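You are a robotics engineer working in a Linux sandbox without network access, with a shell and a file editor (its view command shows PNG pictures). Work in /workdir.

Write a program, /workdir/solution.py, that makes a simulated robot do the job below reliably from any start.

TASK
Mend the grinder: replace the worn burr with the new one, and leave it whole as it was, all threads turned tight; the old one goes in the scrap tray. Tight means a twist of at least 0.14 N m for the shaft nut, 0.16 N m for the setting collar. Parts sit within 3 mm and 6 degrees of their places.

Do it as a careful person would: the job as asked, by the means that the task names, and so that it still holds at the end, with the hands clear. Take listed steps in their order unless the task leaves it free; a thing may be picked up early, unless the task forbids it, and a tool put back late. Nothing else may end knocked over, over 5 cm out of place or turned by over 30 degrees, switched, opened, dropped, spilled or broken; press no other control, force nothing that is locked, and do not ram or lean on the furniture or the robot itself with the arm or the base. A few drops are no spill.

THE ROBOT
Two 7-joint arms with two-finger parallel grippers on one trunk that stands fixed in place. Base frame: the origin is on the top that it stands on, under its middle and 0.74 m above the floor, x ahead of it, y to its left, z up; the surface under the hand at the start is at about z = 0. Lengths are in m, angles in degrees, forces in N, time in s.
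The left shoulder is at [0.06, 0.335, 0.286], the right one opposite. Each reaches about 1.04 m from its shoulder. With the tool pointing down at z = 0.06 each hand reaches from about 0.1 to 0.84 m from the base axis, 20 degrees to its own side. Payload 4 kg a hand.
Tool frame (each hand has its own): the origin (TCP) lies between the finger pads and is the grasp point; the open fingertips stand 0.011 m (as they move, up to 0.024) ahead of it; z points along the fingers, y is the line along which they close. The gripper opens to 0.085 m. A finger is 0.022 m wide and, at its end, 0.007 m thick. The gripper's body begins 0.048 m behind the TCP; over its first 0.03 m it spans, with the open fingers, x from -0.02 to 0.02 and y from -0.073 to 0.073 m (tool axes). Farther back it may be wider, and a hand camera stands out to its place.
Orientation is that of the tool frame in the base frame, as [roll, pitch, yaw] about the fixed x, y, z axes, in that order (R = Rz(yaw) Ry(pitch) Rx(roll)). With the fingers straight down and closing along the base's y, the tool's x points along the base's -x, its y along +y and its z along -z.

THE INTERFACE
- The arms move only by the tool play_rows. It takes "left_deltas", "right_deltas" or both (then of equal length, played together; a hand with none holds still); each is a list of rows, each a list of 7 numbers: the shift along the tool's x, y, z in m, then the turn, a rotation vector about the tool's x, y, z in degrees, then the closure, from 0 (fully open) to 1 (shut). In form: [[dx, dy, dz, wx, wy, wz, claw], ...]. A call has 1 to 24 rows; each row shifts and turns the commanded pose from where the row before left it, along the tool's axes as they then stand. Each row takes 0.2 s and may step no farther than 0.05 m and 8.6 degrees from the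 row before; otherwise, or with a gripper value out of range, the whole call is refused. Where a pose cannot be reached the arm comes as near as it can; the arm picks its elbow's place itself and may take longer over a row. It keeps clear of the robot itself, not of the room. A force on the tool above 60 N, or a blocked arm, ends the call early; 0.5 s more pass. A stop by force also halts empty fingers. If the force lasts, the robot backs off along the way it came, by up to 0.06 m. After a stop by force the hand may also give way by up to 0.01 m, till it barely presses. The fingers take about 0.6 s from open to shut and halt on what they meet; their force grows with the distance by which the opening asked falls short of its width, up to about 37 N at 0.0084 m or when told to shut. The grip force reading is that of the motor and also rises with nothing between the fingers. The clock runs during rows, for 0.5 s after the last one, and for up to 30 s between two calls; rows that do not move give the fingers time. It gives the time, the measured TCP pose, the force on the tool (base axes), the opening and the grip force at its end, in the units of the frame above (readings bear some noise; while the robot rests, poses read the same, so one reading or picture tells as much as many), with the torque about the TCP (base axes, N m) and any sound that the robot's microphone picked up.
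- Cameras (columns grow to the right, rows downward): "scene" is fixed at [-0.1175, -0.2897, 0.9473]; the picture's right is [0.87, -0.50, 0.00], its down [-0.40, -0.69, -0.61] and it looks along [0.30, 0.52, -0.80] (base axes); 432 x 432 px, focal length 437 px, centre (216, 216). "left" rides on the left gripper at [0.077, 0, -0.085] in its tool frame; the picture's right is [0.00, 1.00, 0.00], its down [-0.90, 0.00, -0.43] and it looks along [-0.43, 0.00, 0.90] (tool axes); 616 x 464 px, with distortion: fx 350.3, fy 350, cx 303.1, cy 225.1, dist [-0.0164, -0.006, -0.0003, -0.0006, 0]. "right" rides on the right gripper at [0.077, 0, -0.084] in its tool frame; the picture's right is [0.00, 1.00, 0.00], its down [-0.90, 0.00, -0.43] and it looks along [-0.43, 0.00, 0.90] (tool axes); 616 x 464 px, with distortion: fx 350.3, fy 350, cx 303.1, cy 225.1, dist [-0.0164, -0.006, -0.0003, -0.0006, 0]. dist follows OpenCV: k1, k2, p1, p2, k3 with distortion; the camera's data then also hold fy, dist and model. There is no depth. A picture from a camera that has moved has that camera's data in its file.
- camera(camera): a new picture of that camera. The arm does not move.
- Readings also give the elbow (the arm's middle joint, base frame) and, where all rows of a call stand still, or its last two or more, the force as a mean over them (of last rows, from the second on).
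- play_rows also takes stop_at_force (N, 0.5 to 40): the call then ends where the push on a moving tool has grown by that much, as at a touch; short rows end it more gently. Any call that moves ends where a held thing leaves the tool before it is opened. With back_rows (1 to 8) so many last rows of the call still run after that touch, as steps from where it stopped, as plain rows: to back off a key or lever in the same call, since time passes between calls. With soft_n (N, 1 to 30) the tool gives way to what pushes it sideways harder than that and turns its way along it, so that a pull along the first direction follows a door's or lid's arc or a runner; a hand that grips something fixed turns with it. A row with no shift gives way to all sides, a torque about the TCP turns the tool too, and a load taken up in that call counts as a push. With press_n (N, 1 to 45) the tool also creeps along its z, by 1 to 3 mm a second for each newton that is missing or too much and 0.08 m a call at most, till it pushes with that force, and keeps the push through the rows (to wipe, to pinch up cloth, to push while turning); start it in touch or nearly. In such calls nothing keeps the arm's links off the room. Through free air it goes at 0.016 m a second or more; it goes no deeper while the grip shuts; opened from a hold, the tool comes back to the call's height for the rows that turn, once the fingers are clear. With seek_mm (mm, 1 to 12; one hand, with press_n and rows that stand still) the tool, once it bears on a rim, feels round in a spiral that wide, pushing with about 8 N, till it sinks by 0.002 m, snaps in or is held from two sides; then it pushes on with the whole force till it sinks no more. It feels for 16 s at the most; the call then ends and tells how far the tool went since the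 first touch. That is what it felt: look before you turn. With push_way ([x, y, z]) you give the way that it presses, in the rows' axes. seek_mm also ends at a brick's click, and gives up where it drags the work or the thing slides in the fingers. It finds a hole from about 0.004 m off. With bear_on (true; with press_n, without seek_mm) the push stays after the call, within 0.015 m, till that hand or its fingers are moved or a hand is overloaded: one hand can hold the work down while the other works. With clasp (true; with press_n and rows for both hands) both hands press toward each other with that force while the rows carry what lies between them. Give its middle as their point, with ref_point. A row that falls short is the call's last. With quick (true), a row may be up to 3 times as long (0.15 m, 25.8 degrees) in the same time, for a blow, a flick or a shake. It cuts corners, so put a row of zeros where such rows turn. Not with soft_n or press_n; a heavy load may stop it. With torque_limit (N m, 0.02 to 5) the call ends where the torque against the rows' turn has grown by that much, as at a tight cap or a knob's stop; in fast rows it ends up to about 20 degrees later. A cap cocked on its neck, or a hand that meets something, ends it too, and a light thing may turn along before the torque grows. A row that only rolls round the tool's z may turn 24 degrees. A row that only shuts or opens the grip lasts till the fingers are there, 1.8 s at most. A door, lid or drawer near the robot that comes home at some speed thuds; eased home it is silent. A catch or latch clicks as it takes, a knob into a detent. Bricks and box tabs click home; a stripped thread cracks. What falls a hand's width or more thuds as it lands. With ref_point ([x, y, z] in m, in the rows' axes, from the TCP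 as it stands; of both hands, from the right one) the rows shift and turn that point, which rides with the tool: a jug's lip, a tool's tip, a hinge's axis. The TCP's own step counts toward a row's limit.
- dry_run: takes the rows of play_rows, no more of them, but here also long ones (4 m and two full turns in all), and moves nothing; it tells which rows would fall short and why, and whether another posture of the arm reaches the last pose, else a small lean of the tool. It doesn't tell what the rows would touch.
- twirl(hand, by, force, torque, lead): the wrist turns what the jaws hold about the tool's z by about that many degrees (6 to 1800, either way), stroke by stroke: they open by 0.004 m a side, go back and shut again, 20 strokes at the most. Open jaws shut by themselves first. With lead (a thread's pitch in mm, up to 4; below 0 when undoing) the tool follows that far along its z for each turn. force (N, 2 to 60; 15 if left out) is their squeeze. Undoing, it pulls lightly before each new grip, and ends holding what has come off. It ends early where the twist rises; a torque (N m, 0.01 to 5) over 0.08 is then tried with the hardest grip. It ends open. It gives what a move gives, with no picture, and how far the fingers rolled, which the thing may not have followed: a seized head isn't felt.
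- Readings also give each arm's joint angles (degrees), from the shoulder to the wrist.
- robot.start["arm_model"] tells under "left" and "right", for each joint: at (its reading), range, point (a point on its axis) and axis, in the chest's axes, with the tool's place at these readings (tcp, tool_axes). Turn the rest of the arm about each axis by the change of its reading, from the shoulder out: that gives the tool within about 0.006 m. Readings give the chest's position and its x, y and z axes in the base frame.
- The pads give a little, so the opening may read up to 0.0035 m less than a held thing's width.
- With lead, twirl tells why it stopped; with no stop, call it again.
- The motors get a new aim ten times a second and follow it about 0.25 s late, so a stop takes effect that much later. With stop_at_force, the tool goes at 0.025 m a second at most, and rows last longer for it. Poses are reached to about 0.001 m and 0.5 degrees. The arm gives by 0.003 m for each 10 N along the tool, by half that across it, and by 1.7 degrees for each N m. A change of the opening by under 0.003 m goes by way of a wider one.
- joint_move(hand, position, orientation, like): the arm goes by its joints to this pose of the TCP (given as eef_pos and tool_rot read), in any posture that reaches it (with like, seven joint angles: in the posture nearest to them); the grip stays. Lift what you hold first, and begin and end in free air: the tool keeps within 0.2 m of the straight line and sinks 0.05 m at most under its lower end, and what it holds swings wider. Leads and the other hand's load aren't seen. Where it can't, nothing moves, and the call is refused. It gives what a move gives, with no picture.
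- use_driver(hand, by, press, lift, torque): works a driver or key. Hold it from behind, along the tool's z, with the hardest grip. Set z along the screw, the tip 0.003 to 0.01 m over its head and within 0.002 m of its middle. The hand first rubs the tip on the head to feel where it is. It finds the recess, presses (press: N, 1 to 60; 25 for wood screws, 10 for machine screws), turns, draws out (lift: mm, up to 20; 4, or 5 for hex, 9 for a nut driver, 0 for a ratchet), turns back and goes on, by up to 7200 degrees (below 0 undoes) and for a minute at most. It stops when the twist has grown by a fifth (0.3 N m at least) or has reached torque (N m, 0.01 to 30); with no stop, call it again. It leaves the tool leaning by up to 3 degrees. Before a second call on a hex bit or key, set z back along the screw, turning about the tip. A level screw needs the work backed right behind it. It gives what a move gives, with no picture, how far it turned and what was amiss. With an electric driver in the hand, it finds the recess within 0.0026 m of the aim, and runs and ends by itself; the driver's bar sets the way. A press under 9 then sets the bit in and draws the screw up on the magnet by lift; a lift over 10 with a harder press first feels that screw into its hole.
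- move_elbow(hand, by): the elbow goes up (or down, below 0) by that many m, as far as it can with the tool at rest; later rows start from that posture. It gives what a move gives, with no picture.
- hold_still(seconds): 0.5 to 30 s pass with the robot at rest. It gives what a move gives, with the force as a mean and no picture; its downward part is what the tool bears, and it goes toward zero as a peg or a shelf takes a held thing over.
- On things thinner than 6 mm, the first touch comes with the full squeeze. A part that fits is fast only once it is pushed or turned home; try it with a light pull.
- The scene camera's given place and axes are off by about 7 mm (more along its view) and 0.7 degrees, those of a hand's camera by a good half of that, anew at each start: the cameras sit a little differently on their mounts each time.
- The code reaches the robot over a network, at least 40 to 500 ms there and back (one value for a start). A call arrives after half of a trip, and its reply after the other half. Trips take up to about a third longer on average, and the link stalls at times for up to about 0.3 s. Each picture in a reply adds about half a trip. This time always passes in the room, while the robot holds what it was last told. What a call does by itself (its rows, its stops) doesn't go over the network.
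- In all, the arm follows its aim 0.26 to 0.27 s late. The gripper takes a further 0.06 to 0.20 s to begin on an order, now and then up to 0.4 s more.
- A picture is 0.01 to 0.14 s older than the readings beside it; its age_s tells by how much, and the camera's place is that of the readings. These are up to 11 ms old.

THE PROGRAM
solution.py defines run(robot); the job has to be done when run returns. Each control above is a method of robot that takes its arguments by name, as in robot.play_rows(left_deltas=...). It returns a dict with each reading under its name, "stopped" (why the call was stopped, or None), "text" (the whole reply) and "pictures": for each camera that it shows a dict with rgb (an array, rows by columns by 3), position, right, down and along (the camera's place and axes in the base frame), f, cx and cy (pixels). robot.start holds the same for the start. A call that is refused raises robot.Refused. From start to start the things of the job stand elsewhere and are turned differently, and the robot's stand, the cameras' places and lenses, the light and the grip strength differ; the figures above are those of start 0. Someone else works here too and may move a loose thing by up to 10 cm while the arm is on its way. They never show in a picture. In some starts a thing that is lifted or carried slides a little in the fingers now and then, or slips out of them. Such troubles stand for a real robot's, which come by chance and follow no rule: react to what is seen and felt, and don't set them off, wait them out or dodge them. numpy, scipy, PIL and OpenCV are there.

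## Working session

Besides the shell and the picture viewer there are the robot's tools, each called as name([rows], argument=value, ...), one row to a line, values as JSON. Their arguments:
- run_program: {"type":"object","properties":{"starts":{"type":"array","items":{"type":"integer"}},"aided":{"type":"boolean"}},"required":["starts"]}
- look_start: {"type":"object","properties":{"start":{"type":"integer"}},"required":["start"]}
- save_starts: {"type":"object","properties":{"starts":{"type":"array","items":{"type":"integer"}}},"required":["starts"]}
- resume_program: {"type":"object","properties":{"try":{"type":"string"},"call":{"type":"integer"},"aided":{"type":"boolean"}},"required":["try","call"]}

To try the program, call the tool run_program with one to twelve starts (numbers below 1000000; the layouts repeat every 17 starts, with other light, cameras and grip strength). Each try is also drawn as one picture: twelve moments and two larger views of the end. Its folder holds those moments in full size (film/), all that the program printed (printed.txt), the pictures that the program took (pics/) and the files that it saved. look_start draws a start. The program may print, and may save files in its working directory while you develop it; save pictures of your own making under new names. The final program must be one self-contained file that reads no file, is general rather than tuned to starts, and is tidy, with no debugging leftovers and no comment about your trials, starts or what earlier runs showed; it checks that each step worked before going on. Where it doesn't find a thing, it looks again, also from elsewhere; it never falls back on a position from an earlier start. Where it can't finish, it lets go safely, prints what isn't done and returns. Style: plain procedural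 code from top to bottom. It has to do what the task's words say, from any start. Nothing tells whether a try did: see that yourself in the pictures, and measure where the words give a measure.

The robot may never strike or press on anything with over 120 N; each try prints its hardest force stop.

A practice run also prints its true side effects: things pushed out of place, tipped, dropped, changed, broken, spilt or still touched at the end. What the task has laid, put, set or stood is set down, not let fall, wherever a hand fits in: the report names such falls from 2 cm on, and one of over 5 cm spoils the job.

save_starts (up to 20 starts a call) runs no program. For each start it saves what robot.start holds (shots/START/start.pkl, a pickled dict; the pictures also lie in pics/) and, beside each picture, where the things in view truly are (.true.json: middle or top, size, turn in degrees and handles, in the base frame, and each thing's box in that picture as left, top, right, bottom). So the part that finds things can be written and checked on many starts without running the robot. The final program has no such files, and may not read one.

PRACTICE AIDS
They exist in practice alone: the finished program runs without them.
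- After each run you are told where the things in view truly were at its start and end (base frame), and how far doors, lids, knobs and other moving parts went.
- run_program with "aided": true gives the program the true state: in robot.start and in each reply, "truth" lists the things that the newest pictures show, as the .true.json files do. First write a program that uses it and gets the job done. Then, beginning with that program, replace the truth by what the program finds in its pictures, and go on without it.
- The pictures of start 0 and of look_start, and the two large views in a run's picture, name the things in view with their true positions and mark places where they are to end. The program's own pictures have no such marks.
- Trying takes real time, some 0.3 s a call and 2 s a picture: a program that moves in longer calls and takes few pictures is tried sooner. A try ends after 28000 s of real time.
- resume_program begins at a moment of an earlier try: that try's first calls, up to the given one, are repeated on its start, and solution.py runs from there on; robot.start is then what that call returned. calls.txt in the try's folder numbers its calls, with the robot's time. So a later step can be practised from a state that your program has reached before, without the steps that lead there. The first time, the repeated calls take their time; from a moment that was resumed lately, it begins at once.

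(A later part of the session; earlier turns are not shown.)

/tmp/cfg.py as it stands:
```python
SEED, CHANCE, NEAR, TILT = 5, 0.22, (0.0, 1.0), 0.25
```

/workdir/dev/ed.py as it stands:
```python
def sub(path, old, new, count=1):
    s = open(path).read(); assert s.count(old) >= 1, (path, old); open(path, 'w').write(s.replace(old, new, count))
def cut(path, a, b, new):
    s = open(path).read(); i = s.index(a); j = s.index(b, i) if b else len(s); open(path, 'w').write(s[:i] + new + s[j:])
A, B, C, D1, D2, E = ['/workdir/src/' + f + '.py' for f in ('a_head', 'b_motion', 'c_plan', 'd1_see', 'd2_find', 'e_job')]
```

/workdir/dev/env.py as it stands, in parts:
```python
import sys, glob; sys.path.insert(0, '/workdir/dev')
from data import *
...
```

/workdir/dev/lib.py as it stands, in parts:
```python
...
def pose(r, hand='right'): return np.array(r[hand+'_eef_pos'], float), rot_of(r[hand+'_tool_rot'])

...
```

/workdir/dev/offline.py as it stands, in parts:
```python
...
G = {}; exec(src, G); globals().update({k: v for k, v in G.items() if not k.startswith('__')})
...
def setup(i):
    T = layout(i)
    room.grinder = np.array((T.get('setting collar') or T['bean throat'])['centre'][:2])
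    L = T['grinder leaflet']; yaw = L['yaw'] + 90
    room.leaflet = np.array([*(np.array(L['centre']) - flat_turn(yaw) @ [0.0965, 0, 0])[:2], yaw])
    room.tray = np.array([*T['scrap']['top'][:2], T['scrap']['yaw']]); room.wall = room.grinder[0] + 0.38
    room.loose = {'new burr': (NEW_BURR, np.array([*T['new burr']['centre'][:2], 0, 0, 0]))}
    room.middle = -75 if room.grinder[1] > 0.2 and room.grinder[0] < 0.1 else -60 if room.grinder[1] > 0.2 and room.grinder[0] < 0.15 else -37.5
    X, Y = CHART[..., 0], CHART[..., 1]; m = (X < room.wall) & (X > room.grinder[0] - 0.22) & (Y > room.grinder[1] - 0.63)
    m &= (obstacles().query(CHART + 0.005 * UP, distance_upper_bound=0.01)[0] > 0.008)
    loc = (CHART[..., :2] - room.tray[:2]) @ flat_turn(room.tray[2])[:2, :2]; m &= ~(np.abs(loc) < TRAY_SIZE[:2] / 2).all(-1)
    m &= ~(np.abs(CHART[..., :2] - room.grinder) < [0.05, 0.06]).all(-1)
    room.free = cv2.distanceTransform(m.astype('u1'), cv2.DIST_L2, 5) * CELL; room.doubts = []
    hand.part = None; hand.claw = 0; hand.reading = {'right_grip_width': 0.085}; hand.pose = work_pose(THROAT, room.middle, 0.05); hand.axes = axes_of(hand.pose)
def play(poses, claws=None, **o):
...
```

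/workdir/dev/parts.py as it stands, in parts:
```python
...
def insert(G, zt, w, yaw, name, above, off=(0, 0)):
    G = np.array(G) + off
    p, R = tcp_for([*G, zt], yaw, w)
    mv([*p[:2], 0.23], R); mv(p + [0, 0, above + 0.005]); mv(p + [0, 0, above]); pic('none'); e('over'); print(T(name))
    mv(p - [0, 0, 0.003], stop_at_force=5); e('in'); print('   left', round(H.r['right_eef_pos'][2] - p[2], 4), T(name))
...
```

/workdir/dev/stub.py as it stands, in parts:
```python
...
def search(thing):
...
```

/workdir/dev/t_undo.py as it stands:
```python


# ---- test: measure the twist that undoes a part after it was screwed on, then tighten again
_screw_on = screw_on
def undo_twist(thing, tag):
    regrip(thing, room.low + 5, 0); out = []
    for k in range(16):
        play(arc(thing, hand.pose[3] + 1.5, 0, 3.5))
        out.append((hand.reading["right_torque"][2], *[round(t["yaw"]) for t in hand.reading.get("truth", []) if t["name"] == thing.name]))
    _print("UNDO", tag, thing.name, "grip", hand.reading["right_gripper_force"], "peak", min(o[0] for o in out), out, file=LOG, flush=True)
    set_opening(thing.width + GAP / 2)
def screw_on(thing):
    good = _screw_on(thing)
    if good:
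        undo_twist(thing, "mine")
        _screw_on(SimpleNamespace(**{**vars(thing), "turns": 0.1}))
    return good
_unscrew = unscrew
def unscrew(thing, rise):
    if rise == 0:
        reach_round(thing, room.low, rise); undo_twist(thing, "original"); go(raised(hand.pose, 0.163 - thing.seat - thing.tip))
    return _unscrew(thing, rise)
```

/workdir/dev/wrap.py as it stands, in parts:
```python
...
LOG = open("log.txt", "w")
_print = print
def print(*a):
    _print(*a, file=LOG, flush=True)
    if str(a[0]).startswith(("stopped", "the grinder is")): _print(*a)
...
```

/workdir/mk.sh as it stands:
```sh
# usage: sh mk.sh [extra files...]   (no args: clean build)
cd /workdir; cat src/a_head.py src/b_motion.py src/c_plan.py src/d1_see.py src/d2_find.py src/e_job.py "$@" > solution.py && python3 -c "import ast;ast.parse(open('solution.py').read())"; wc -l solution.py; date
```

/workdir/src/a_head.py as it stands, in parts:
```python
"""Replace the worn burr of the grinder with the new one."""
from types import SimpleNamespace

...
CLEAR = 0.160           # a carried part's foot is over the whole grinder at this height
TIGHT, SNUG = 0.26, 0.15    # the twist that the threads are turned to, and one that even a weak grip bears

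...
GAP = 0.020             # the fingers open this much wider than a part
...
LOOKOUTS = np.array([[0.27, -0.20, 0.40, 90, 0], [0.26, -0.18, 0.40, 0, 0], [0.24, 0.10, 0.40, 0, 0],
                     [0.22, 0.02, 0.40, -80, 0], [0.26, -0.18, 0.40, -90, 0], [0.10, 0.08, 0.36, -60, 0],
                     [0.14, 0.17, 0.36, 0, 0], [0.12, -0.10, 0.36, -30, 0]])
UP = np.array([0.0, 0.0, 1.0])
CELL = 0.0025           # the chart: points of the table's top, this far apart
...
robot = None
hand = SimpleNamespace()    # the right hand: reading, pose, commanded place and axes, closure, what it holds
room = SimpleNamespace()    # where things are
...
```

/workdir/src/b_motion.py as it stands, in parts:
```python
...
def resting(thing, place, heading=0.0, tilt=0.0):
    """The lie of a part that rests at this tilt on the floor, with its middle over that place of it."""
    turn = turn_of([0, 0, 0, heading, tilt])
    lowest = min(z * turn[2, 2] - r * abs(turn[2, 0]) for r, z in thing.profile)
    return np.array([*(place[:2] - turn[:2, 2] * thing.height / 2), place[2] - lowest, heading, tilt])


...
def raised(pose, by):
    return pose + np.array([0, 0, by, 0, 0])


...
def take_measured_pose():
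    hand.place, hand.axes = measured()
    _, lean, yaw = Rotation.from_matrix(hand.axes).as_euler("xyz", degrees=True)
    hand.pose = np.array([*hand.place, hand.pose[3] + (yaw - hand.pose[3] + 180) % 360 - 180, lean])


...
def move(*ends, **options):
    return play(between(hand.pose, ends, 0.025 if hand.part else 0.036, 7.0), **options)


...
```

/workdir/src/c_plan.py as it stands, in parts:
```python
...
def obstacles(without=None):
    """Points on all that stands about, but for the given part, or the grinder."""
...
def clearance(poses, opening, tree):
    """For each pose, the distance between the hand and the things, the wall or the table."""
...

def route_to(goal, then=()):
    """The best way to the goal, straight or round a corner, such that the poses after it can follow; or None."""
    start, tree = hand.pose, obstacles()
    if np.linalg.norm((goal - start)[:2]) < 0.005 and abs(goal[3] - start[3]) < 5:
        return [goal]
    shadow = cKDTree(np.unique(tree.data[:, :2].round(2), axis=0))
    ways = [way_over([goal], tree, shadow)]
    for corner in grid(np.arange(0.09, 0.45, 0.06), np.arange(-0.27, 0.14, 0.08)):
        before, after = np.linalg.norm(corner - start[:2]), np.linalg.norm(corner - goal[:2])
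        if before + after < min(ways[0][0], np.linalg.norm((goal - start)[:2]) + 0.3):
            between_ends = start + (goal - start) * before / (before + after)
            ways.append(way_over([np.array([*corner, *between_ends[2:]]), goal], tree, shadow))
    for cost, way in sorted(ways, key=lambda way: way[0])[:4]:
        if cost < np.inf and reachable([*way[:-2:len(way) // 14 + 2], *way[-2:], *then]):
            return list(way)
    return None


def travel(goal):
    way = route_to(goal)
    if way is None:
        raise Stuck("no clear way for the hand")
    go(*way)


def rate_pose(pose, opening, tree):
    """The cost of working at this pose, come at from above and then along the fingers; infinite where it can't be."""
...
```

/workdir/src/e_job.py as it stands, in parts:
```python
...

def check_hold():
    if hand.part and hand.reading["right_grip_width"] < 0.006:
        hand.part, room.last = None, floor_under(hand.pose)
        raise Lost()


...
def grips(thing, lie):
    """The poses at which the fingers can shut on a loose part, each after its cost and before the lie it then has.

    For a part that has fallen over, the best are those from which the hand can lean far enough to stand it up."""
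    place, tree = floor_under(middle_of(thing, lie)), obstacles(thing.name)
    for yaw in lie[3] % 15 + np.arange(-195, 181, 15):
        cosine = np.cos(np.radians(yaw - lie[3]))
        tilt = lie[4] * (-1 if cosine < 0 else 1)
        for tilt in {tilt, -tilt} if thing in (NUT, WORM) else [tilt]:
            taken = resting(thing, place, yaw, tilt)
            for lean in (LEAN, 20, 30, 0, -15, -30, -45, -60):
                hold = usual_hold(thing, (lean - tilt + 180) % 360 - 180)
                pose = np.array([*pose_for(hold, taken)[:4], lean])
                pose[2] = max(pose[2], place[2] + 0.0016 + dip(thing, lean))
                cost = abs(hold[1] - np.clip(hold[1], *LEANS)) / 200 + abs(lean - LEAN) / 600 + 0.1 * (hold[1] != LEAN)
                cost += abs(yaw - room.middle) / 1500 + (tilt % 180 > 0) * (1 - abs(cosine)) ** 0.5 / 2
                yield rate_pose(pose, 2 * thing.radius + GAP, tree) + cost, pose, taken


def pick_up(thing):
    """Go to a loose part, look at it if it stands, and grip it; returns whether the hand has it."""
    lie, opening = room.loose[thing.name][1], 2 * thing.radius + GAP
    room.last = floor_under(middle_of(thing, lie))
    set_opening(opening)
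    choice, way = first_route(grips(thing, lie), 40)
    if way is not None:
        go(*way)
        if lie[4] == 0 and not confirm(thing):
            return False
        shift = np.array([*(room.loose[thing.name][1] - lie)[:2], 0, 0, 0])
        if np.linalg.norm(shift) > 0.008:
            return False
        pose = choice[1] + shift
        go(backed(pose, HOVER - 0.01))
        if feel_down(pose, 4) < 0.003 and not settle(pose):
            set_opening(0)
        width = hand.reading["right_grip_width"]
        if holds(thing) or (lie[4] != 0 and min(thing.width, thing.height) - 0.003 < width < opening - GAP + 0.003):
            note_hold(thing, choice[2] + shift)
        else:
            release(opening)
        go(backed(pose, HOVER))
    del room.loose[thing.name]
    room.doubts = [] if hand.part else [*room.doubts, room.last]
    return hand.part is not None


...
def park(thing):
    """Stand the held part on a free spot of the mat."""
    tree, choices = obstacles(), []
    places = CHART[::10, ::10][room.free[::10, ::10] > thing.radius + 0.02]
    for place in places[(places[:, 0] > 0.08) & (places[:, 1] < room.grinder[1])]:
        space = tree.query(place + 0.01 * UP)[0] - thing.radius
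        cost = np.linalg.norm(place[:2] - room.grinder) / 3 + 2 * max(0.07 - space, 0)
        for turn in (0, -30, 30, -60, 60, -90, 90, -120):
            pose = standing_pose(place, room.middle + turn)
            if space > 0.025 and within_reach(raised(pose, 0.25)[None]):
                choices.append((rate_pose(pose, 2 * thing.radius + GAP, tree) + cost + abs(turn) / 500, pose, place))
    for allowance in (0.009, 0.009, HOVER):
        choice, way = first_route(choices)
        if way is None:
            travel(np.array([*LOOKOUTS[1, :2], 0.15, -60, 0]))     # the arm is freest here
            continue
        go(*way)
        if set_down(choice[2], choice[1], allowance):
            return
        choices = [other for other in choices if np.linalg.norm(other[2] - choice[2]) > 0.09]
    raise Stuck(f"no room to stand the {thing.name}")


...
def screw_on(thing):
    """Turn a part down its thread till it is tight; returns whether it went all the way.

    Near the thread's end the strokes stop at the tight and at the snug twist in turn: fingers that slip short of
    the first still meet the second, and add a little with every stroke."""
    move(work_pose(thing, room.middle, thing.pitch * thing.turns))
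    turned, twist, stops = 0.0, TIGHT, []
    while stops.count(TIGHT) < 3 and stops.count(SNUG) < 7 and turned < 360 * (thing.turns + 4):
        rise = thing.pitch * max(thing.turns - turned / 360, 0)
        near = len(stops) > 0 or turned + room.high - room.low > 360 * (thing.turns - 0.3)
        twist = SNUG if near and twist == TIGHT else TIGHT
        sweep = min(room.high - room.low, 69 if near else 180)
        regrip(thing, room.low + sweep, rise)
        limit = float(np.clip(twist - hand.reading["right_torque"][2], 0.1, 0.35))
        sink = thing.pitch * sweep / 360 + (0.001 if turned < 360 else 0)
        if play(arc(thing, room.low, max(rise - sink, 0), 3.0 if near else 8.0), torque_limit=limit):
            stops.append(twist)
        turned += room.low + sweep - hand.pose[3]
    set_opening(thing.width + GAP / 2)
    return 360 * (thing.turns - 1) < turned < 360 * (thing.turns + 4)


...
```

```bash
cd /workdir && cat > /tmp/q.py <<'E'
import glob,re,ast,numpy as np
W=[];N=[]
for f in sorted(glob.glob('/workdir/runs/040*/log.txt')):
    walk=False
    for l in open(f):
        if l.startswith('RES free'): walk=True
        m=re.match(r'WALK \[(.*?)\] (\[.*?\]) (\[.*?\]) (\w+)',l)
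        if m: W.append(([float(x) for x in m[1].split()],ast.literal_eval(m[2]),ast.literal_eval(m[3]),m[4]))
        m=re.search(r' q (\[.*?\]) e (\[.*?\])',l)
        if m and not walk: N.append(ast.literal_eval(m[1])+ast.literal_eval(m[2]))
N=np.array(N); print('normal',N.min(0),N.max(0))
for w in sorted(W,key=lambda w:-abs(w[1][2]))[:34]: print(np.round(w[0],2).tolist(),w[1],np.round(w[2],2),w[3])
print(sorted([round(w[2][2],2) for w in W])[:15])
E
python3 /tmp/q.py; grep -h "RES stuck" runs/040*/log.txt; grep -h -B3 -A1 "joint_move\| right " runs/040_start522/log.txt | tail -8 | cut -c1-250
```

```text
normal [ 2.600e+01 -1.000e+01 -4.000e+01  4.400e+01 -2.600e+01  2.400e+01
 -1.760e+02 -8.200e-03 -3.870e-01  5.643e-01] [ 1.090e+02  4.900e+01  3.500e+01  1.160e+02  1.200e+01  9.900e+01
  1.350e+02  2.924e-01 -4.450e-02  7.062e-01]
[0.17, -0.14, 0.27, 91.19, -30.0] [146, 31, 162, 140, -37, 83, 120] [-0.11 -0.19  0.65] False
[0.23, -0.36, 0.19, 61.45, 10.0] [142, 7, 149, 138, 7, 52, 64] [ 0.02 -0.28  0.7 ] True
[0.24, -0.2, 0.19, -139.05, 10.0] [-117, 9, -149, 140, 6, 39, -175] [ 0.02 -0.38  0.7 ] True
[0.24, 0.01, 0.27, -1.48, -30.0] [-69, -12, -145, 110, 27, 56, -93] [ 0.01 -0.25  0.7 ] True
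[0.22, -0.45, 0.27, -170.89, 10.0] [39, 41, 144, 130, -31, 91, -56] [ 0.29 -0.17  0.6 ] True
[0.25, -0.27, 0.19, -161.82, 10.0] [97, 44, 140, 145, -38, 72, -98] [ 0.04 -0.03  0.58] True
[0.33, -0.41, 0.27, 141.83, -30.0] [124, -25, 139, 97, 4, 92, 155] [ 0.17 -0.46  0.67] True
[0.33, -0.4, 0.27, -171.42, 10.0] [103, 13, 138, 122, -18, 61, -128] [ 0.05 -0.23  0.69] True
[0.32, -0.36, 0.27, 91.8, 30.0] [-117, -5, -136, 119, 27, 70, 62] [ 0.06 -0.29  0.71] True
[0.36, -0.1, 0.12, -103.13, 30.0] [156, -29, 131, 138, -34, 7, -88] [ 0.25 -0.4   0.65] False
[0.42, -0.14, 0.27, -116.53, 10.0] [157, -14, 127, 105, 6, 59, -148] [ 0.15 -0.35  0.7 ] False
[0.13, -0.02, 0.27, -85.46, 10.0] [138, 52, 127, 119, -49, 97, -89] [-0.18 -0.09  0.54] True
[0.41, -0.13, 0.27, -87.35, 30.0] [-133, -19, -123, 107, -47, 76, -61] [ 0.14 -0.22  0.68] True
[0.24, -0.34, 0.19, -93.67, 10.0] [-131, 11, -116, 137, 0, 50, -79] [-0.   -0.37  0.7 ] True
[0.32, -0.03, 0.19, -55.03, 10.0] [175, -32, 115, 109, 24, 55, -123] [ 0.28 -0.34  0.64] False
[0.29, -0.36, 0.19, -128.09, 30.0] [31, 28, 106, 142, -48, 79, -22] [ 0.24 -0.24  0.66] True
[0.34, -0.31, 0.27, 40.78, 10.0] [120, -11, 103, 111, 16, 76, 18] [ 0.11 -0.39  0.7 ] False
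[0.26, -0.09, 0.19, 90.13, -30.0] [127, -11, 97, 141, -35, 28, 92] [ 0.11 -0.38  0.7 ] True
[0.17, -0.19, 0.12, -146.22, -30.0] [96, 67, 97, 129, -40, 93, -115] [0.03 0.06 0.44] True
[0.15, -0.1, 0.27, -122.97, -30.0] [118, 42, 91, 103, -24, 104, -140] [-0.06 -0.07  0.59] True
[0.4, -0.33, 0.19, 84.8, 10.0] [-44, 48, -90, 112, 54, 84, 21] [ 0.27 -0.56  0.57] True
[0.35, -0.3, 0.12, -84.96, -30.0] [84, 58, 87, 127, -36, 52, -62] [0.11 0.03 0.51] True
[0.28, -0.2, 0.27, -118.23, -30.0] [96, 37, 86, 104, -13, 92, -121] [ 0.04 -0.07  0.62] True
[0.26, -0.46, 0.27, -80.66, 10.0] [-141, -13, -84, 114, -17, 77, -17] [ 0.13 -0.26  0.69] True
[0.27, -0.38, 0.19, -109.08, 30.0] [14, 20, 84, 135, -39, 75, -14] [ 0.21 -0.3   0.68] True
[0.37, -0.48, 0.12, 71.76, 10.0] [-66, 53, -82, 120, 64, 76, 25] [ 0.19 -0.64  0.54] True
[0.19, -0.46, 0.27, 162.56, -30.0] [86, -42, 81, 115, 25, 101, 144] [ 0.05 -0.61  0.6 ] True
[0.14, -0.06, 0.12, 174.1, -30.0] [1, 60, -80, 121, 36, 55, 75] [ 0.42 -0.33  0.5 ] True
[0.3, -0.19, 0.12, 75.58, 10.0] [-13, 45, -78, 125, 51, 68, -19] [ 0.34 -0.41  0.59] True
[0.26, -0.2, 0.27, 131.3, -30.0] [116, -40, 78, 118, 10, 71, 87] [ 0.18 -0.57  0.61] True
[0.27, -0.43, 0.19, -71.83, 10.0] [-96, 16, -73, 126, 9, 56, -55] [ 0.04 -0.44  0.69] True
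[0.16, -0.12, 0.27, 134.68, -60.0] [131, -73, 73, 132, 13, 56, 67] [ 0.33 -0.63  0.42] True
[0.17, -0.34, 0.19, 126.71, -30.0] [86, -60, 71, 136, 25, 77, 88] [ 0.05 -0.69  0.5 ] True
[0.17, -0.44, 0.19, -82.87, 30.0] [-10, 22, 71, 129, -20, 77, 13] [ 0.22 -0.37  0.68] True
[0.42, 0.44, 0.47, 0.5, 0.5, 0.51, 0.52, 0.53, 0.53, 0.54, 0.54, 0.54, 0.55, 0.57, 0.57]
326 route_to/reachable dry_run right hand would fall short: row 4 (row 4: the arm would meet the robot's body; short by 0.028 m and 10.0 degrees; another posture of the arm reaches 
327 route_to/reachable dry_run right hand would fall short: row 4 (row 4: the arm would meet the robot's body; short by 0.028 m and 10.0 degrees; another posture of the arm reaches 
328 route_to/reachable dry_run right hand would fall short: row 4 (row 4: the arm would meet the robot's body; short by 0.028 m and 10.0 degrees; another posture of the arm reaches 
329 route_to/reachable dry_run right hand would fall short: row 4 (row 4: the arm would meet the robot's body; short by 0.03 m and 11.0 degrees; another posture of the arm reaches t
WALK [  0.17  -0.14   0.27  91.19 -30.  ] [146, 31, 162, 140, -37, 83, 120] [-0.1105, -0.1916, 0.6482] False
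330  8 t 693.9 [0.1662, -0.1412, 0.3599] [-179.9, 0.3, 91.1] F [0.6, -0.5, 0.5] T 0.01 w 0.0853   [('ft nut', [0.164, 0.23, 0.136], -114.0, 0)] q [138, 42, 140, 109, -26, 104, 94] e [-0.1383, -0.1289, 0.5972]
331  right [0.26, -0.18, 0.4] [180, 0, -40] [40, 0, 0, 90, 0, 90, -90] t 703.5 [0.2601, -0.1793, 0.4002] [179.9, 0.2, -39.7] F [-0.5, -0.7, 0.5] T 0.0 w 0.0853   [('ft nut', [0.164, 0.23, 0.136], -114.0, 0)] q [37, -9, 1, 97, 0, 92, -76] e [0.0152, -
332 route_to/reachable dry_run every row is in reach
```

```bash
cd /workdir && cat > /tmp/p.py <<'E'
import sys; sys.path.insert(0,'/workdir/dev')
from ed import *
sub(A,'TIGHT, SNUG = 0.26, 0.15 ','TIGHT, SNUG = 0.32, 0.15 ')
sub(A,'from types import','from contextlib import suppress\nfrom types import')
sub(A,'UP = np.array([0.0, 0.0, 1.0])','''HOME = np.array([0.24, -0.05, 0.40, -40, 0])    # a pose in free air, and the arm's plain posture there
HOME_JOINTS = [58, 10, 0, 80, 0, 90, -55]
UP = np.array([0.0, 0.0, 1.0])''')
sub(E,'0.1, 0.35))','0.1, 0.4))')
sub(E,'''    if hand.part and hand.reading["right_grip_width"] < 0.006:
''','''    if hand.part and hand.reading["right_grip_width"] < narrowest(hand.part):
''')
sub(E,'''def check_hold():''','''def narrowest(thing):
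    """The least opening that the fingers read on the part, whichever way round they have it."""
    return min(thing.width, thing.height) - 0.003


def check_hold():''')
sub(E,'min(thing.width, thing.height) - 0.003 < width <','narrowest(thing) < width <')
sub(E,'''                yield rate_pose(pose, 2 * thing.radius + GAP, tree) + cost, pose, taken
''','''                if clearance(pose[None], 2 * thing.radius - 0.004, tree)[0] > 0:
                    yield rate_pose(pose, 2 * thing.radius + GAP, tree) + cost, pose, taken
''')
sub(E,'''            travel(np.array([*LOOKOUTS[1, :2], 0.15, -60, 0]))     # the arm is freest here
            continue
''','''            break
''')
sub(C,'''def route_to(goal, then=()):
    """The best way to the goal, straight or round a corner, such that the poses after it can follow; or None."""
    start, tree = hand.pose, obstacles()
    if np.linalg.norm((goal - start)[:2]) < 0.005 and abs(goal[3] - start[3]) < 5:
        return [goal]
''','''def unwind():
    """Wide turns of the hand wind the arm up about its shoulder; go high over the table and undo that."""
    move(raised(hand.pose, HOME[2] - hand.pose[2]))
    move(np.array([*HOME[:3], hand.pose[3], 0]))
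    with suppress(robot.Refused):
        hand.reading = robot.joint_move(hand="right", position=HOME[:3].tolist(), orientation=[180, 0, float(HOME[3])],
                                        like=HOME_JOINTS)
        hand.pose = HOME
        take_measured_pose()
    check_hold()


def route_to(goal, then=()):
    """The best way to the goal, straight or round a corner, such that the poses after it can follow; or None.

    An arm that is wound up is first unwound."""
    if np.linalg.norm((goal - hand.pose)[:2]) < 0.005 and abs(goal[3] - hand.pose[3]) < 5:
        return [goal]
    if abs(hand.reading["right_joint angles"][2]) > 60:
        unwind()
    start, tree = hand.pose, obstacles()
''')
sub('dev/offline.py',"{'right_grip_width': 0.085}","{'right_grip_width': 0.085, 'right_joint angles': [0]*7}")
E
python3 /tmp/p.py && awk 'length>120{print FILENAME": "FNR": "length}' src/*.py; grep -n "DROP" -A75 runs/039_start500/log.txt | grep -v "  fit \|rise_on_shaft/\|examine/" | sed -E 's/take_again\/|fetch\/|put_by\/| t [0-9.]+|\(right hand\): the force.*  //g' | cut -c1-190 | sed -n 1,24p
```

```text
60:DROP bean throat park [0.099 0.053 0.212] off axis 0.085
61-the bean throat is not where it should be; taking it up again
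62-54 set_opening 1 [0.1071, 0.036, 0.1822] [179.8, 10.3, -37.5] F [0.4, 0.2, 0.1] T 0.01 w 0.0745   [('throat', [0.09, 0.045, 0.015], -60.0, 0)]
72-    >> rise_on_shaft None   
73-64 search/go/go 1 [0.0619, 0.1278, 0.2101] [179.9, 9.9, -91.2] F [0.6, 0.0, 1.3] T -0.03 w 0.0745   [('throat', [0.09, 0.045, 0.015], -60.0, 0)]
74-65 search/look_round/set_opening 1 [0.0619, 0.1269, 0.21] [179.9, 9.9, -91.7] F [0.0, 0.6, 0.9] T 0.02 w 0.085   [('throat', [0.09, 0.045, 0.015], -60.0, 0)]
75-66 search/look_round/route_to/reachable dry_run every row is in reach
76-67 search/look_round/go/go 14 [0.1065, 0.0354, 0.2703] [-179.7, 0.0, -37.8] F [-0.8, 0.3, 0.1] T -0.02 w 0.085   [('throat', [0.09, 0.045, 0.015], -60.0, 0)]
77-68 search/look_round/look camera [('throat', [0.09, 0.045, 0.015], -60.0, 0)]
78-    >> spot_part [0.09   0.0425 0.    ]   
93-    >> examine 0.53 [0.0885, 0.0449, 0.0, 0.0, 0.0]
94-78 pick_up/set_opening 1 [0.0835, 0.047, 0.1941] [-179.8, 10.0, 139.8] F [-0.2, -0.4, -0.5] T -0.01 w 0.0743   [('throat', [0.09, 0.045, 0.015], -60.0, 0)]
95-    >> pick_up 0.0   
96-79 search/go/go 1 [0.0835, 0.047, 0.194] [-179.8, 10.0, 140.3] F [0.0, 0.2, 0.1] T -0.03 w 0.0743   [('throat', [0.09, 0.045, 0.015], -60.0, 0)]
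97-80 search/look_round/set_opening 1 [0.0838, 0.0479, 0.1941] [-179.8, 10.0, 140.3] F [0.3, -0.2, -0.4] T 0.01 w 0.0851   [('throat', [0.09, 0.045, 0.015], -60.0, 0)]
98-81 search/look_round/route_to/reachable dry_run every row is in reach
99-82 search/look_round/go/go 24 [0.0868, 0.0456, 0.2436] [-179.9, 3.4, 26.5] F [0.3, 0.5, 0.4] T 0.03 w 0.0851   [('throat', [0.09, 0.045, 0.015], -60.0, 0)]
100-83 search/look_round/go/go 14 [0.0876, 0.045, 0.2707] [-179.8, -0.1, -37.7] F [0.0, -0.3, 0.8] T -0.03 w 0.0851   [('throat', [0.09, 0.045, 0.015], -60.0, 0)]
101-84 search/look_round/look camera [('throat', [0.09, 0.045, 0.015], -60.0, 0)]
102-    >> spot_part [0.09  0.045 0.   ]   
117-    >> examine 0.47 [0.0884, 0.0451, 0.0, 0.0, 0.0]
118-94 pick_up/set_opening 1 [0.0829, 0.0482, 0.1946] [180.0, 10.2, 159.9] F [-0.3, 0.5, -0.3] T -0.01 w 0.0742   [('throat', [0.09, 0.045, 0.015], -60.0, 0)]
119-    >> pick_up 0.0   
120-95 search/go/go 1 [0.0827, 0.0472, 0.1944] [180.0, 10.2, 159.9] F [0.4, -0.4, 0.5] T 0.03 w 0.0742   [('throat', [0.09, 0.045, 0.015], -60.0, 0)]
```

```bash
cd /workdir && cat > /tmp/m.py <<'E'
import sys; sys.argv=['x']; exec(open('dev/offline.py').read().split("if __name__")[0])
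for lay,name in ((7,'THROAT'),(7,'NEW_BURR'),(0,'COLLAR')):
    setup(lay); th=G[name]; room.loose={}; tree=obstacles(); G['obstacles']=lambda w=None: tree
    flat=cKDTree(tree.data[tree.data[:,2]<th.height+0.005][:,:2])
    print(name,room.grinder)
    for y in np.arange(0.26,-0.13,-0.02):
        row=''
        for x in np.arange(-0.02,0.27,0.02):
            if flat.query([x,y])[0]<th.radius: row+='#'; continue
            c='x'
            for gap,ch in ((0.02,'.'),(0.008,'o')):
                G['GAP']=gap
                if any(g[0]<np.inf for g in grips(th,resting(th,np.array([x,y,0])))): c=ch; break
            G['GAP']=0.02; row+=c
        print('%5.2f'%y,row)
    G['obstacles']=obstacles
E
time python3 /tmp/m.py > /tmp/mm; pr -3 -t -w 90 /tmp/mm
```

```text
THROAT [0.064 0.13 ]	      NEW_BURR [0.064 0.13 ]	    COLLAR [0.164 0.23 ]
 0.26 ...###.########	       0.26 ....x..x#######	     0.26 ...############
 0.24 ....xx.########	       0.24 ....o...#######	     0.24 .....##########
 0.22 ...oxx.########	       0.22 ....ox..#######	     0.22 .....##########
 0.20 ...############	       0.20 ...x#x..#######	     0.20 ......#########
 0.18 .##############	       0.18 ..#####x#######	     0.18 ......#######..
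 0.16 .##############	       0.16 .##############	     0.16 .......#####...
 0.14 .##############	       0.14 .###x##########	     0.14 ...............
 0.12 .##############	       0.12 .###x##########	     0.12 ...............
 0.10 .##############	       0.10 .##############	     0.10 ...............
 0.08 .##############	       0.08 .x#####x#######	     0.08 ...............
 0.06 ###############	       0.06 ###x#x..#######	     0.06 ####...........
 0.04 #####x.########	       0.04 ####x...#######	     0.04 #####..........
 0.02 #x###..########	       0.02 xxx##...#######	     0.02 #####...#######
 0.00 xxx##..########	       0.00 xxx##...#######	     0.00 xxx##..########
-0.02 #x###..########	      -0.02 xxx##...#######	    -0.02 #x###..########
-0.04 #####..########	      -0.04 ####....#######	    -0.04 #####..###xo###
-0.06 ####....#######	      -0.06 ###.....#######	    -0.06 ####...###..###
-0.08 ........#######	      -0.08 ........#######	    -0.08 .#.....###..###
-0.10 ........#######	      -0.10 ..........ox...	    -0.10 .......###x.###
-0.12 ......#######x.	      -0.12 ........#####..	    -0.12 .......########
real	0m5.772s
user	0m5.817s
sys	0m0.088s
```

```bash
cd /workdir && sed -i '/^_unscrew = unscrew/,$d' dev/t_undo.py && echo "SEED, CHANCE, NEAR, TILT = 9, 0.25, (0.1, 1.0), 0.4" > /tmp/cfg.py && cat >> dev/wrap.py <<'E'
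_unwind = unwind
def unwind():
    _print("UNWIND", [round(a) for a in hand.reading["right_joint angles"]], hand.part and hand.part.name, file=LOG); _unwind(); _print("UNWOUND", [round(a) for a in hand.reading["right_joint angles"]], hand.reading["stopped"], file=LOG)
E
sh mk.sh dev/wrap.py /tmp/cfg.py dev/inject.py dev/t_undo.py
```

```text
1352 solution.py
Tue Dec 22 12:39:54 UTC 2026
```

run_program(starts=[500,523,530,531,532,533,535,536,537,538,539,540], aided=true)

```text
start 500: the program ran to its end; ended at 1192 s after 552 calls; force stops 0; side effects: none; picture: runs/041_start500/film.png
truly, at the start (base frame, m): new burr middle [0.073, -0.071, 0.013], turned -88.0 degrees; bean throat middle [0.064, 0.13, 0.137], turned -90.0 degrees; setting collar middle [0.064, 0.13, 0.112], turned -90.0 degrees; scrap top [0.176, -0.193, 0.004], turned -77.0 degrees; grinder leaflet middle [0.237, 0.134, 0.133], turned -88.0 degrees
truly, at the end (base frame, m): new burr middle [0.065, 0.13, 0.105], turned -58.0 degrees; feed worm middle [0.065, 0.13, 0.124], turned -85.0 degrees; grinding ring middle [0.064, 0.13, 0.106], turned -83.0 degrees; bean throat middle [0.065, 0.131, 0.137], turned -72.0 degrees; shaft nut middle [0.064, 0.13, 0.136], turned -61.0 degrees; setting collar middle [0.064, 0.13, 0.112], turned -136.0 degrees; worn burr middle [0.186, -0.188, 0.017], turned -37.0 degrees; scrap top [0.176, -0.193, 0.004], turned -77.0 degrees; grinder leaflet middle [0.237, 0.134, 0.133], turned -88.0 degrees; scrap tray middle [0.176, -0.193, 0.014], turned -77.0 degrees
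the grinder is mended

start 523: the program ran to its end; ended at 1381 s after 663 calls; force stops 0; side effects: none; picture: runs/041_start523/film.png
truly, at the start (base frame, m): new burr middle [0.12, 0.075, 0.013], turned -72.0 degrees; bean throat middle [0.114, 0.23, 0.137], turned -90.0 degrees; setting collar middle [0.114, 0.23, 0.112], turned -90.0 degrees; scrap top [0.198, -0.063, 0.004], turned -61.0 degrees; grinder leaflet middle [0.358, 0.33, 0.133], turned -94.0 degrees; scrap tray middle [0.198, -0.063, 0.014], turned -61.0 degrees
truly, at the end (base frame, m): new burr middle [0.114, 0.23, 0.105], turned -118.0 degrees; feed worm middle [0.114, 0.23, 0.124], turned -96.0 degrees; grinding ring middle [0.114, 0.23, 0.106], turned -83.0 degrees; bean throat middle [0.115, 0.231, 0.137], turned -92.0 degrees; shaft nut middle [0.114, 0.23, 0.136], turned -94.0 degrees; setting collar middle [0.114, 0.23, 0.112], turned -135.0 degrees; worn burr middle [0.201, -0.062, 0.017], turned -150.0 degrees; scrap top [0.198, -0.063, 0.004], turned -61.0 degrees; grinder leaflet middle [0.358, 0.33, 0.133], turned -94.0 degrees; scrap tray middle [0.198, -0.063, 0.014], turned -61.0 degrees
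the grinder is mended

start 530: the program ran to its end; ended at 1971 s after 940 calls; force stops 0; side effects: none; picture: runs/041_start530/film.png
truly, at the start (base frame, m): new burr middle [0.013, 0.126, 0.013], turned -56.0 degrees; feed worm middle [0.164, 0.23, 0.124], turned -90.0 degrees; grinding ring middle [0.164, 0.23, 0.106], turned -90.0 degrees; bean throat middle [0.164, 0.23, 0.137], turned -90.0 degrees; shaft nut middle [0.164, 0.23, 0.136], turned -90.0 degrees; setting collar middle [0.164, 0.23, 0.112], turned -90.0 degrees; worn burr middle [0.164, 0.23, 0.105], turned -90.0 degrees; scrap top [0.202, -0.097, 0.004], turned -73.0 degrees; grinder leaflet middle [0.442, 0.279, 0.133], turned -90.0 degrees; scrap tray middle [0.202, -0.097, 0.014], turned -73.0 degrees
truly, at the end (base frame, m): new burr middle [0.164, 0.23, 0.105], turned -65.0 degrees; feed worm middle [0.164, 0.229, 0.124], turned -102.0 degrees; grinding ring middle [0.164, 0.23, 0.106], turned 131.0 degrees; bean throat middle [0.164, 0.23, 0.137], turned -157.0 degrees; shaft nut middle [0.164, 0.23, 0.136], turned -59.0 degrees; setting collar middle [0.164, 0.23, 0.112], turned -96.0 degrees; worn burr middle [0.199, -0.1, 0.017], turned -64.0 degrees; scrap top [0.198, -0.101, 0.004], turned -71.0 degrees; grinder leaflet middle [0.442, 0.279, 0.133], turned -90.0 degrees; scrap tray middle [0.198, -0.101, 0.014], turned -71.0 degrees
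the grinder is mended

start 531: the program ran to its end; ended at 4410 s after 1977 calls; force stops 0; side effects: none; picture: runs/041_start531/film.png
truly, at the start (base frame, m): new burr middle [0.113, 0.025, 0.013], turned -100.0 degrees; bean throat middle [0.064, 0.13, 0.137], turned -90.0 degrees; shaft nut middle [0.064, 0.13, 0.136], turned -90.0 degrees; setting collar middle [0.064, 0.13, 0.112], turned -90.0 degrees; scrap top [0.21, -0.096, 0.004], turned -98.0 degrees; grinder leaflet middle [0.33, 0.249, 0.133], turned -86.0 degrees; scrap tray middle [0.21, -0.096, 0.014], turned -98.0 degrees
truly, at the end (base frame, m): new burr middle [0.113, 0.025, 0.013], turned -100.0 degrees; grinding ring middle [0.248, -0.399, 0.014], turned 22.0 degrees; bean throat middle [0.176, 0.074, 0.015], turned -102.0 degrees; shaft nut middle [0.299, -0.174, 0.006], turned -110.0 degrees; setting collar middle [0.277, -0.278, 0.018], turned -33.0 degrees; worn burr middle [0.064, 0.13, 0.105], turned -90.0 degrees; scrap top [0.168, -0.092, 0.004], turned -78.0 degrees; scrap tray middle [0.168, -0.092, 0.014], turned -78.0 degrees
stopped: the feed worm is nowhere to be seen

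start 532: the program ran to its end; ended at 1319 s after 647 calls; force stops 0; side effects: none; picture: runs/041_start532/film.png
truly, at the start (base frame, m): new burr middle [0.154, 0.078, 0.013], turned -98.0 degrees; feed worm middle [0.114, 0.18, 0.124], turned -90.0 degrees; bean throat middle [0.114, 0.18, 0.137], turned -90.0 degrees; shaft nut middle [0.114, 0.18, 0.136], turned -90.0 degrees; setting collar middle [0.114, 0.18, 0.112], turned -90.0 degrees; grinder leaflet middle [0.326, 0.255, 0.133], turned -83.0 degrees; scrap tray middle [0.194, -0.092, 0.014], turned -103.0 degrees
truly, at the end (base frame, m): new burr middle [0.114, 0.179, 0.105], turned -92.0 degrees; feed worm middle [0.114, 0.18, 0.124], turned -103.0 degrees; grinding ring middle [0.114, 0.18, 0.106], turned -83.0 degrees; bean throat middle [0.114, 0.18, 0.137], turned -18.0 degrees; shaft nut middle [0.114, 0.18, 0.136], turned -91.0 degrees; setting collar middle [0.114, 0.18, 0.112], turned -134.0 degrees; grinder leaflet middle [0.326, 0.255, 0.133], turned -83.0 degrees; scrap tray middle [0.194, -0.092, 0.014], turned -103.0 degrees
the grinder is mended

start 533: the program ran to its end; ended at 1413 s after 684 calls; force stops 0; side effects: none; picture: runs/041_start533/film.png
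truly, at the start (base frame, m): new burr middle [0.124, 0.142, 0.013], turned -126.0 degrees; bean throat middle [0.164, 0.23, 0.137], turned -90.0 degrees; shaft nut middle [0.164, 0.23, 0.136], turned -90.0 degrees; setting collar middle [0.164, 0.23, 0.112], turned -90.0 degrees; scrap top [0.159, -0.108, 0.004], turned -102.0 degrees; grinder leaflet middle [0.338, 0.264, 0.133], turned -86.0 degrees
truly, at the end (base frame, m): new burr middle [0.164, 0.23, 0.105], turned -110.0 degrees; feed worm middle [0.164, 0.23, 0.124], turned -160.0 degrees; grinding ring middle [0.164, 0.23, 0.106], turned -83.0 degrees; bean throat middle [0.163, 0.229, 0.137], turned -83.0 degrees; shaft nut middle [0.164, 0.23, 0.136], turned -61.0 degrees; setting collar middle [0.164, 0.23, 0.112], turned 33.0 degrees; worn burr middle [0.161, -0.11, 0.017], turned -30.0 degrees; scrap top [0.159, -0.108, 0.004], turned -102.0 degrees; grinder leaflet middle [0.338, 0.264, 0.133], turned -86.0 degrees; scrap tray middle [0.159, -0.108, 0.014], turned -102.0 degrees
the grinder is mended

start 535: the program ran to its end; ended at 1553 s after 804 calls; force stops 0; side effects: none; picture: runs/041_start535/film.png
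truly, at the start (base frame, m): new burr middle [0.024, 0.129, 0.013], turned -97.0 degrees; bean throat middle [0.064, 0.23, 0.137], turned -90.0 degrees; setting collar middle [0.064, 0.23, 0.112], turned -90.0 degrees; scrap top [0.17, -0.079, 0.004], turned -114.0 degrees; grinder leaflet middle [0.283, 0.288, 0.133], turned -106.0 degrees; scrap tray middle [0.17, -0.079, 0.014], turned -114.0 degrees
truly, at the end (base frame, m): new burr middle [0.064, 0.231, 0.105], turned -63.0 degrees; feed worm middle [0.064, 0.23, 0.124], turned -94.0 degrees; grinding ring middle [0.064, 0.231, 0.106], turned -89.0 degrees; bean throat middle [0.064, 0.231, 0.137], turned -88.0 degrees; shaft nut middle [0.064, 0.23, 0.136], turned -169.0 degrees; setting collar middle [0.064, 0.23, 0.112], turned -134.0 degrees; worn burr middle [0.17, -0.079, 0.017], turned -75.0 degrees; scrap top [0.169, -0.078, 0.004], turned -114.0 degrees; grinder leaflet middle [0.283, 0.288, 0.133], turned -106.0 degrees; scrap tray middle [0.169, -0.078, 0.014], turned -114.0 degrees
the grinder is mended

start 536: the program ran to its end; ended at 1611 s after 693 calls; force stops 0; side effects: none; picture: runs/041_start536/film.png
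truly, at the start (base frame, m): new burr middle [0.171, 0.15, 0.013], turned -96.0 degrees; bean throat middle [0.164, 0.23, 0.137], turned -90.0 degrees; shaft nut middle [0.164, 0.23, 0.136], turned -90.0 degrees; setting collar middle [0.164, 0.23, 0.112], turned -90.0 degrees; scrap top [0.155, -0.058, 0.004], turned -76.0 degrees; grinder leaflet middle [0.415, 0.238, 0.133], turned -97.0 degrees; scrap tray middle [0.155, -0.058, 0.014], turned -76.0 degrees
truly, at the end (base frame, m): new burr middle [0.164, 0.23, 0.105], turned -46.0 degrees; feed worm middle [0.164, 0.23, 0.124], turned -91.0 degrees; grinding ring middle [0.164, 0.23, 0.106], turned -66.0 degrees; bean throat middle [0.164, 0.229, 0.137], turned -78.0 degrees; shaft nut middle [0.164, 0.23, 0.136], turned 115.0 degrees; setting collar middle [0.164, 0.23, 0.112], turned 74.0 degrees; worn burr middle [0.155, -0.058, 0.017], turned -67.0 degrees; scrap top [0.155, -0.058, 0.004], turned -76.0 degrees; grinder leaflet middle [0.415, 0.238, 0.133], turned -97.0 degrees; scrap tray middle [0.155, -0.058, 0.014], turned -76.0 degrees
the grinder is mended

start 537: the program ran to its end; ended at 1708 s after 736 calls; force stops 0; side effects: none; picture: runs/041_start537/film.png
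truly, at the start (base frame, m): new burr middle [0.174, 0.152, 0.013], turned -56.0 degrees; feed worm middle [0.164, 0.23, 0.124], turned -90.0 degrees; grinding ring middle [0.164, 0.23, 0.106], turned -90.0 degrees; bean throat middle [0.164, 0.23, 0.137], turned -90.0 degrees; shaft nut middle [0.164, 0.23, 0.136], turned -90.0 degrees; setting collar middle [0.164, 0.23, 0.112], turned -90.0 degrees; worn burr middle [0.164, 0.23, 0.105], turned -90.0 degrees; scrap top [0.187, -0.065, 0.004], turned -66.0 degrees; grinder leaflet middle [0.326, 0.258, 0.133], turned -86.0 degrees; scrap tray middle [0.187, -0.065, 0.014], turned -66.0 degrees
truly, at the end (base frame, m): new burr middle [0.164, 0.23, 0.105], turned -5.0 degrees; feed worm middle [0.164, 0.23, 0.124], turned -165.0 degrees; grinding ring middle [0.164, 0.23, 0.106], turned -157.0 degrees; bean throat middle [0.164, 0.23, 0.137], turned -82.0 degrees; shaft nut middle [0.164, 0.23, 0.136], turned -57.0 degrees; setting collar middle [0.164, 0.23, 0.112], turned -15.0 degrees; worn burr middle [0.188, -0.065, 0.017], turned -67.0 degrees; scrap top [0.187, -0.065, 0.004], turned -66.0 degrees; grinder leaflet middle [0.326, 0.258, 0.133], turned -86.0 degrees; scrap tray middle [0.187, -0.065, 0.014], turned -66.0 degrees
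the grinder is mended

start 538: the program ran to its end; ended at 1322 s after 597 calls; force stops 0; side effects: none; picture: runs/041_start538/film.png
truly, at the start (base frame, m): new burr middle [0.221, 0.141, 0.013], turned -59.0 degrees; bean throat middle [0.164, 0.23, 0.137], turned -90.0 degrees; shaft nut middle [0.164, 0.23, 0.136], turned -90.0 degrees; setting collar middle [0.164, 0.23, 0.112], turned -90.0 degrees; scrap top [0.159, -0.092, 0.004], turned -83.0 degrees; grinder leaflet middle [0.397, 0.356, 0.133], turned -102.0 degrees
truly, at the end (base frame, m): new burr middle [0.164, 0.23, 0.105], turned -65.0 degrees; feed worm middle [0.165, 0.23, 0.124], turned 71.0 degrees; grinding ring middle [0.164, 0.23, 0.106], turned -83.0 degrees; bean throat middle [0.164, 0.229, 0.137], turned -83.0 degrees; shaft nut middle [0.164, 0.23, 0.136], turned 56.0 degrees; setting collar middle [0.164, 0.23, 0.112], turned -136.0 degrees; grinder leaflet middle [0.397, 0.356, 0.133], turned -102.0 degrees
the grinder is mended

start 539: the program ran to its end; ended at 1612 s after 832 calls; force stops 0; side effects: none; picture: runs/041_start539/film.png
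truly, at the start (base frame, m): new burr middle [0.047, 0.14, 0.013], turned -100.0 degrees; feed worm middle [0.164, 0.23, 0.124], turned -90.0 degrees; bean throat middle [0.164, 0.23, 0.137], turned -90.0 degrees; shaft nut middle [0.164, 0.23, 0.136], turned -90.0 degrees; setting collar middle [0.164, 0.23, 0.112], turned -90.0 degrees; grinder leaflet middle [0.406, 0.255, 0.133], turned -101.0 degrees
truly, at the end (base frame, m): new burr middle [0.165, 0.23, 0.105], turned -92.0 degrees; feed worm middle [0.164, 0.23, 0.124], turned -83.0 degrees; grinding ring middle [0.164, 0.23, 0.106], turned 12.0 degrees; bean throat middle [0.163, 0.231, 0.137], turned -160.0 degrees; shaft nut middle [0.164, 0.23, 0.136], turned 107.0 degrees; setting collar middle [0.164, 0.23, 0.112], turned -28.0 degrees; grinder leaflet middle [0.406, 0.255, 0.133], turned -101.0 degrees; scrap tray middle [0.172, -0.121, 0.014], turned -99.0 degrees
the grinder is mended

start 540: the program ran to its end; ended at 1659 s after 902 calls; force stops 0; side effects: none; picture: runs/041_start540/film.png
truly, at the start (base frame, m): new burr middle [0.12, 0.075, 0.013], turned -72.0 degrees; bean throat middle [0.114, 0.23, 0.137], turned -90.0 degrees; shaft nut middle [0.114, 0.23, 0.136], turned -90.0 degrees; setting collar middle [0.114, 0.23, 0.112], turned -90.0 degrees; scrap top [0.198, -0.063, 0.004], turned -61.0 degrees; grinder leaflet middle [0.358, 0.33, 0.133], turned -94.0 degrees; scrap tray middle [0.198, -0.063, 0.014], turned -61.0 degrees
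truly, at the end (base frame, m): new burr middle [0.114, 0.23, 0.105], turned -45.0 degrees; feed worm middle [0.115, 0.23, 0.124], turned -90.0 degrees; grinding ring middle [0.114, 0.23, 0.106], turned -93.0 degrees; bean throat middle [0.114, 0.23, 0.137], turned -91.0 degrees; shaft nut middle [0.114, 0.23, 0.136], turned 40.0 degrees; setting collar middle [0.114, 0.23, 0.112], turned -119.0 degrees; worn burr middle [0.199, -0.063, 0.017], turned 158.0 degrees; scrap top [0.198, -0.063, 0.004], turned -61.0 degrees; grinder leaflet middle [0.358, 0.33, 0.133], turned -94.0 degrees; scrap tray middle [0.198, -0.063, 0.014], turned -61.0 degrees
the grinder is mended
```

```bash
cd /workdir; for k in "mine shaft" "mine setting"; do echo "$k: $(grep -h "UNDO $k" runs/041*/log.txt | awk '{printf "%s/%s ", $6,$8}')"; done; grep -c DROP runs/041*/log.txt | cut -d: -f2 | xargs; grep -h "UNW" runs/041*/log.txt | paste - - | cut -c1-130 | head -12; grep -h UNWIND runs/041*/log.txt | wc -l;  python3 dev/rec.py '041*' | grep -v "dry fails" | grep -E "####|miss|!!|FALSE|no\(|blocked|unseen" | sed -E 's/ [.0-9]+(\/[.0-9]+)+\]/]/g' | cut -c1-330
```

```text
mine shaft: 32.5/-0.2 20.5/-0.16 23.2/-0.21 27.2/-0.22 41.9/-0.27 29.8/-0.26 27.1/-0.17 26.9/-0.28 34.1/-0.26 36.4/-0.29 44.9/-0.28 
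mine setting: 31.7/-0.3 20.9/-0.29 22.1/-0.32 26.8/-0.31 41.6/-0.29 29.7/-0.3 26.5/-0.31 25.9/-0.25 32.7/-0.29 36.1/-0.28 44.0/-0.32 
1 3 3 3 3 4 3 3 2 3 3 6
UNWIND [13, 17, -76, 126, -159, -42, -2] None	UNWOUND [91, 2, 36, 88, -1, 91, -95] None
UNWIND [77, 31, 67, 90, -29, 78, -134] None	UNWOUND [105, 2, 51, 88, -2, 91, -94] None
UNWIND [73, 37, 64, 118, -56, 50, -97] None	UNWOUND [98, 2, 43, 88, -2, 91, -95] None
UNWIND [148, 65, 131, 134, -53, 96, -102] None	UNWOUND [98, 2, 43, 88, -1, 91, -95] None
UNWIND [-8, 43, -73, 139, -154, -25, 60] None	UNWOUND [93, 2, 38, 88, -1, 91, -95] None
UNWIND [-16, -20, -76, 132, -32, 48, -140] None	UNWOUND [84, 2, 28, 88, -1, 91, -96] None
UNWIND [22, 21, -63, 118, 12, 57, -71] None	UNWOUND [81, 2, 25, 88, -1, 91, -96] None
UNWIND [-16, -19, -77, 132, -30, 47, -142] None	UNWOUND [90, 2, 35, 88, -1, 91, -95] None
UNWIND [-8, 43, -73, 138, -154, -26, 61] None	UNWOUND [90, 2, 34, 88, -1, 90, -95] None
UNWIND [-17, -21, -76, 132, -33, 48, -139] None	UNWOUND [88, 2, 32, 88, -1, 90, -96] None
UNWIND [-8, 43, -73, 138, -154, -25, 61] None	UNWOUND [86, 2, 31, 88, -1, 91, -95] None
UNWIND [-8, -3, -84, 131, -6, 39, -172] None	UNWOUND [92, 2, 37, 88, -1, 91, -96] None
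56
#### 041_start500
#### 041_start523
#### 041_start530
ring DROP z0.101 r0.171: [OK t180/180 e0] grip(l20 w44) picked unseen set->t90 [OK t90/90 e0] grip(l20 w43) picked set->t0 [OK t0/0 e0] unseen miss [OK t0/0 e1] grip(l10 w44) picked set->t0
ring DROP z0.162 r0.1: [FALSE t180/90 e109] no(0.34) [OK t90/90 e1] grip(l20 w29) picked blocked blocked unseen set->t90 [FALSE t180/90 e311] [OK t90/90 e1] grip(l30 w43) picked set->t180 [OK t180/180 e0] grip(l30 w44) picked unseen set->t90 [FALSE t180/90 e237] [OK t90/90 e0] grip(l20 w44) picked set->t0 [OK t0/0 e1] grip(l10 w
#### 041_start531
ring DROP z0.161 r0.128: [OK t90/90 e1] grip(l30 w43) picked set->t180 [OK t180/180 e0] miss [OK t180/180 e0] grip(l30 w44) picked unseen set->t90 [OK t90/90 e1] grip(l-59 w44) picked set->t180 [OK t180/180 e0] grip(l30 w44) picked unseen set->t90 [OK t90/90 e1] grip(l-60 w43) picked set->t180 [OK t180/180 e0] grip(l30 w44) pick
ring SLIP: [OK t180/180 e1] grip(l-60 w44) picked unseen set->t90 [OK t90/90 e1] grip(l30 w43) picked set->t180 [OK t180/180 e0] grip(l20 w44) picked unseen set->t90 [OK t90/90 e1 ] [OK t90/90 e0] grip(l-60 w44) picked set->t180 [OK t180/180 e1] grip(l30 w44) picked
ring SLIP: [OK t0/0 e0] grip(l10 w43) picked blocked
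ring SLIP: [OK t0/0 e1] grip(l10 w44) picked blocked set->t0
worm DROP z0.113 r0.184: no(-) [FALSE t0/None e999] miss no(-) no(-) no(0.12) no(0.13) no(0.11) no(-) no(0.12) no(0.13) no(-) no(0.10) !! the feed worm is nowhere to be seen None no(-) no(0.05) no(-) no(0.11) no(-) no(0.09) no(-) no(-) no(-) no(0.12) !! the feed worm is nowhere to be seen None no(-) no(-) no(-) no(0.05) no(-) no
#### 041_start532
#### 041_start533
#### 041_start535
nut DROP z0.074 r0.213: [OK t0/0 e1] grip(l30 w19) picked [OK t0/0 e1] unseen miss [OK t0/0 e1] grip(l10 w19) picked set->t0
#### 041_start536
#### 041_start537
ring DROP z0.08 r0.433: [OK t180/180 e0] grip(l30 w44) picked unseen set->t90 [OK t90/90 e1] grip(l-60 w43) picked set->t180 [OK t180/180 e1] grip(l30 w44) picked unseen set->t90 [OK t90/90 e1] grip(l30 w43) picked !! the hand was stopped on its way (fell short) ([0.08, 0.132, 0.117], 148) set->t180 grip(l10 w44) picked shaft0.0
#### 041_start538
#### 041_start539
ring DROP z0.101 r0.142: [FALSE t180/90 e104] [OK t90/90 e0] grip(l0 w44) picked set->t180 [OK t180/180 e0] grip(l30 w12) miss [OK t180/180 e0] grip(l30 w43) picked unseen set->t90 [FALSE t180/90 e63] no(0.29) [OK t90/90 e0] grip(l30 w43) picked set->t0 [OK t0/0 e0] grip(l10 w44) picked shaft0.0
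#### 041_start540
ring DROP z0.081 r0.121: [OK t0/0 e0] unseen miss [OK t0/0 e1] grip(l10 w43) picked set->t0
```

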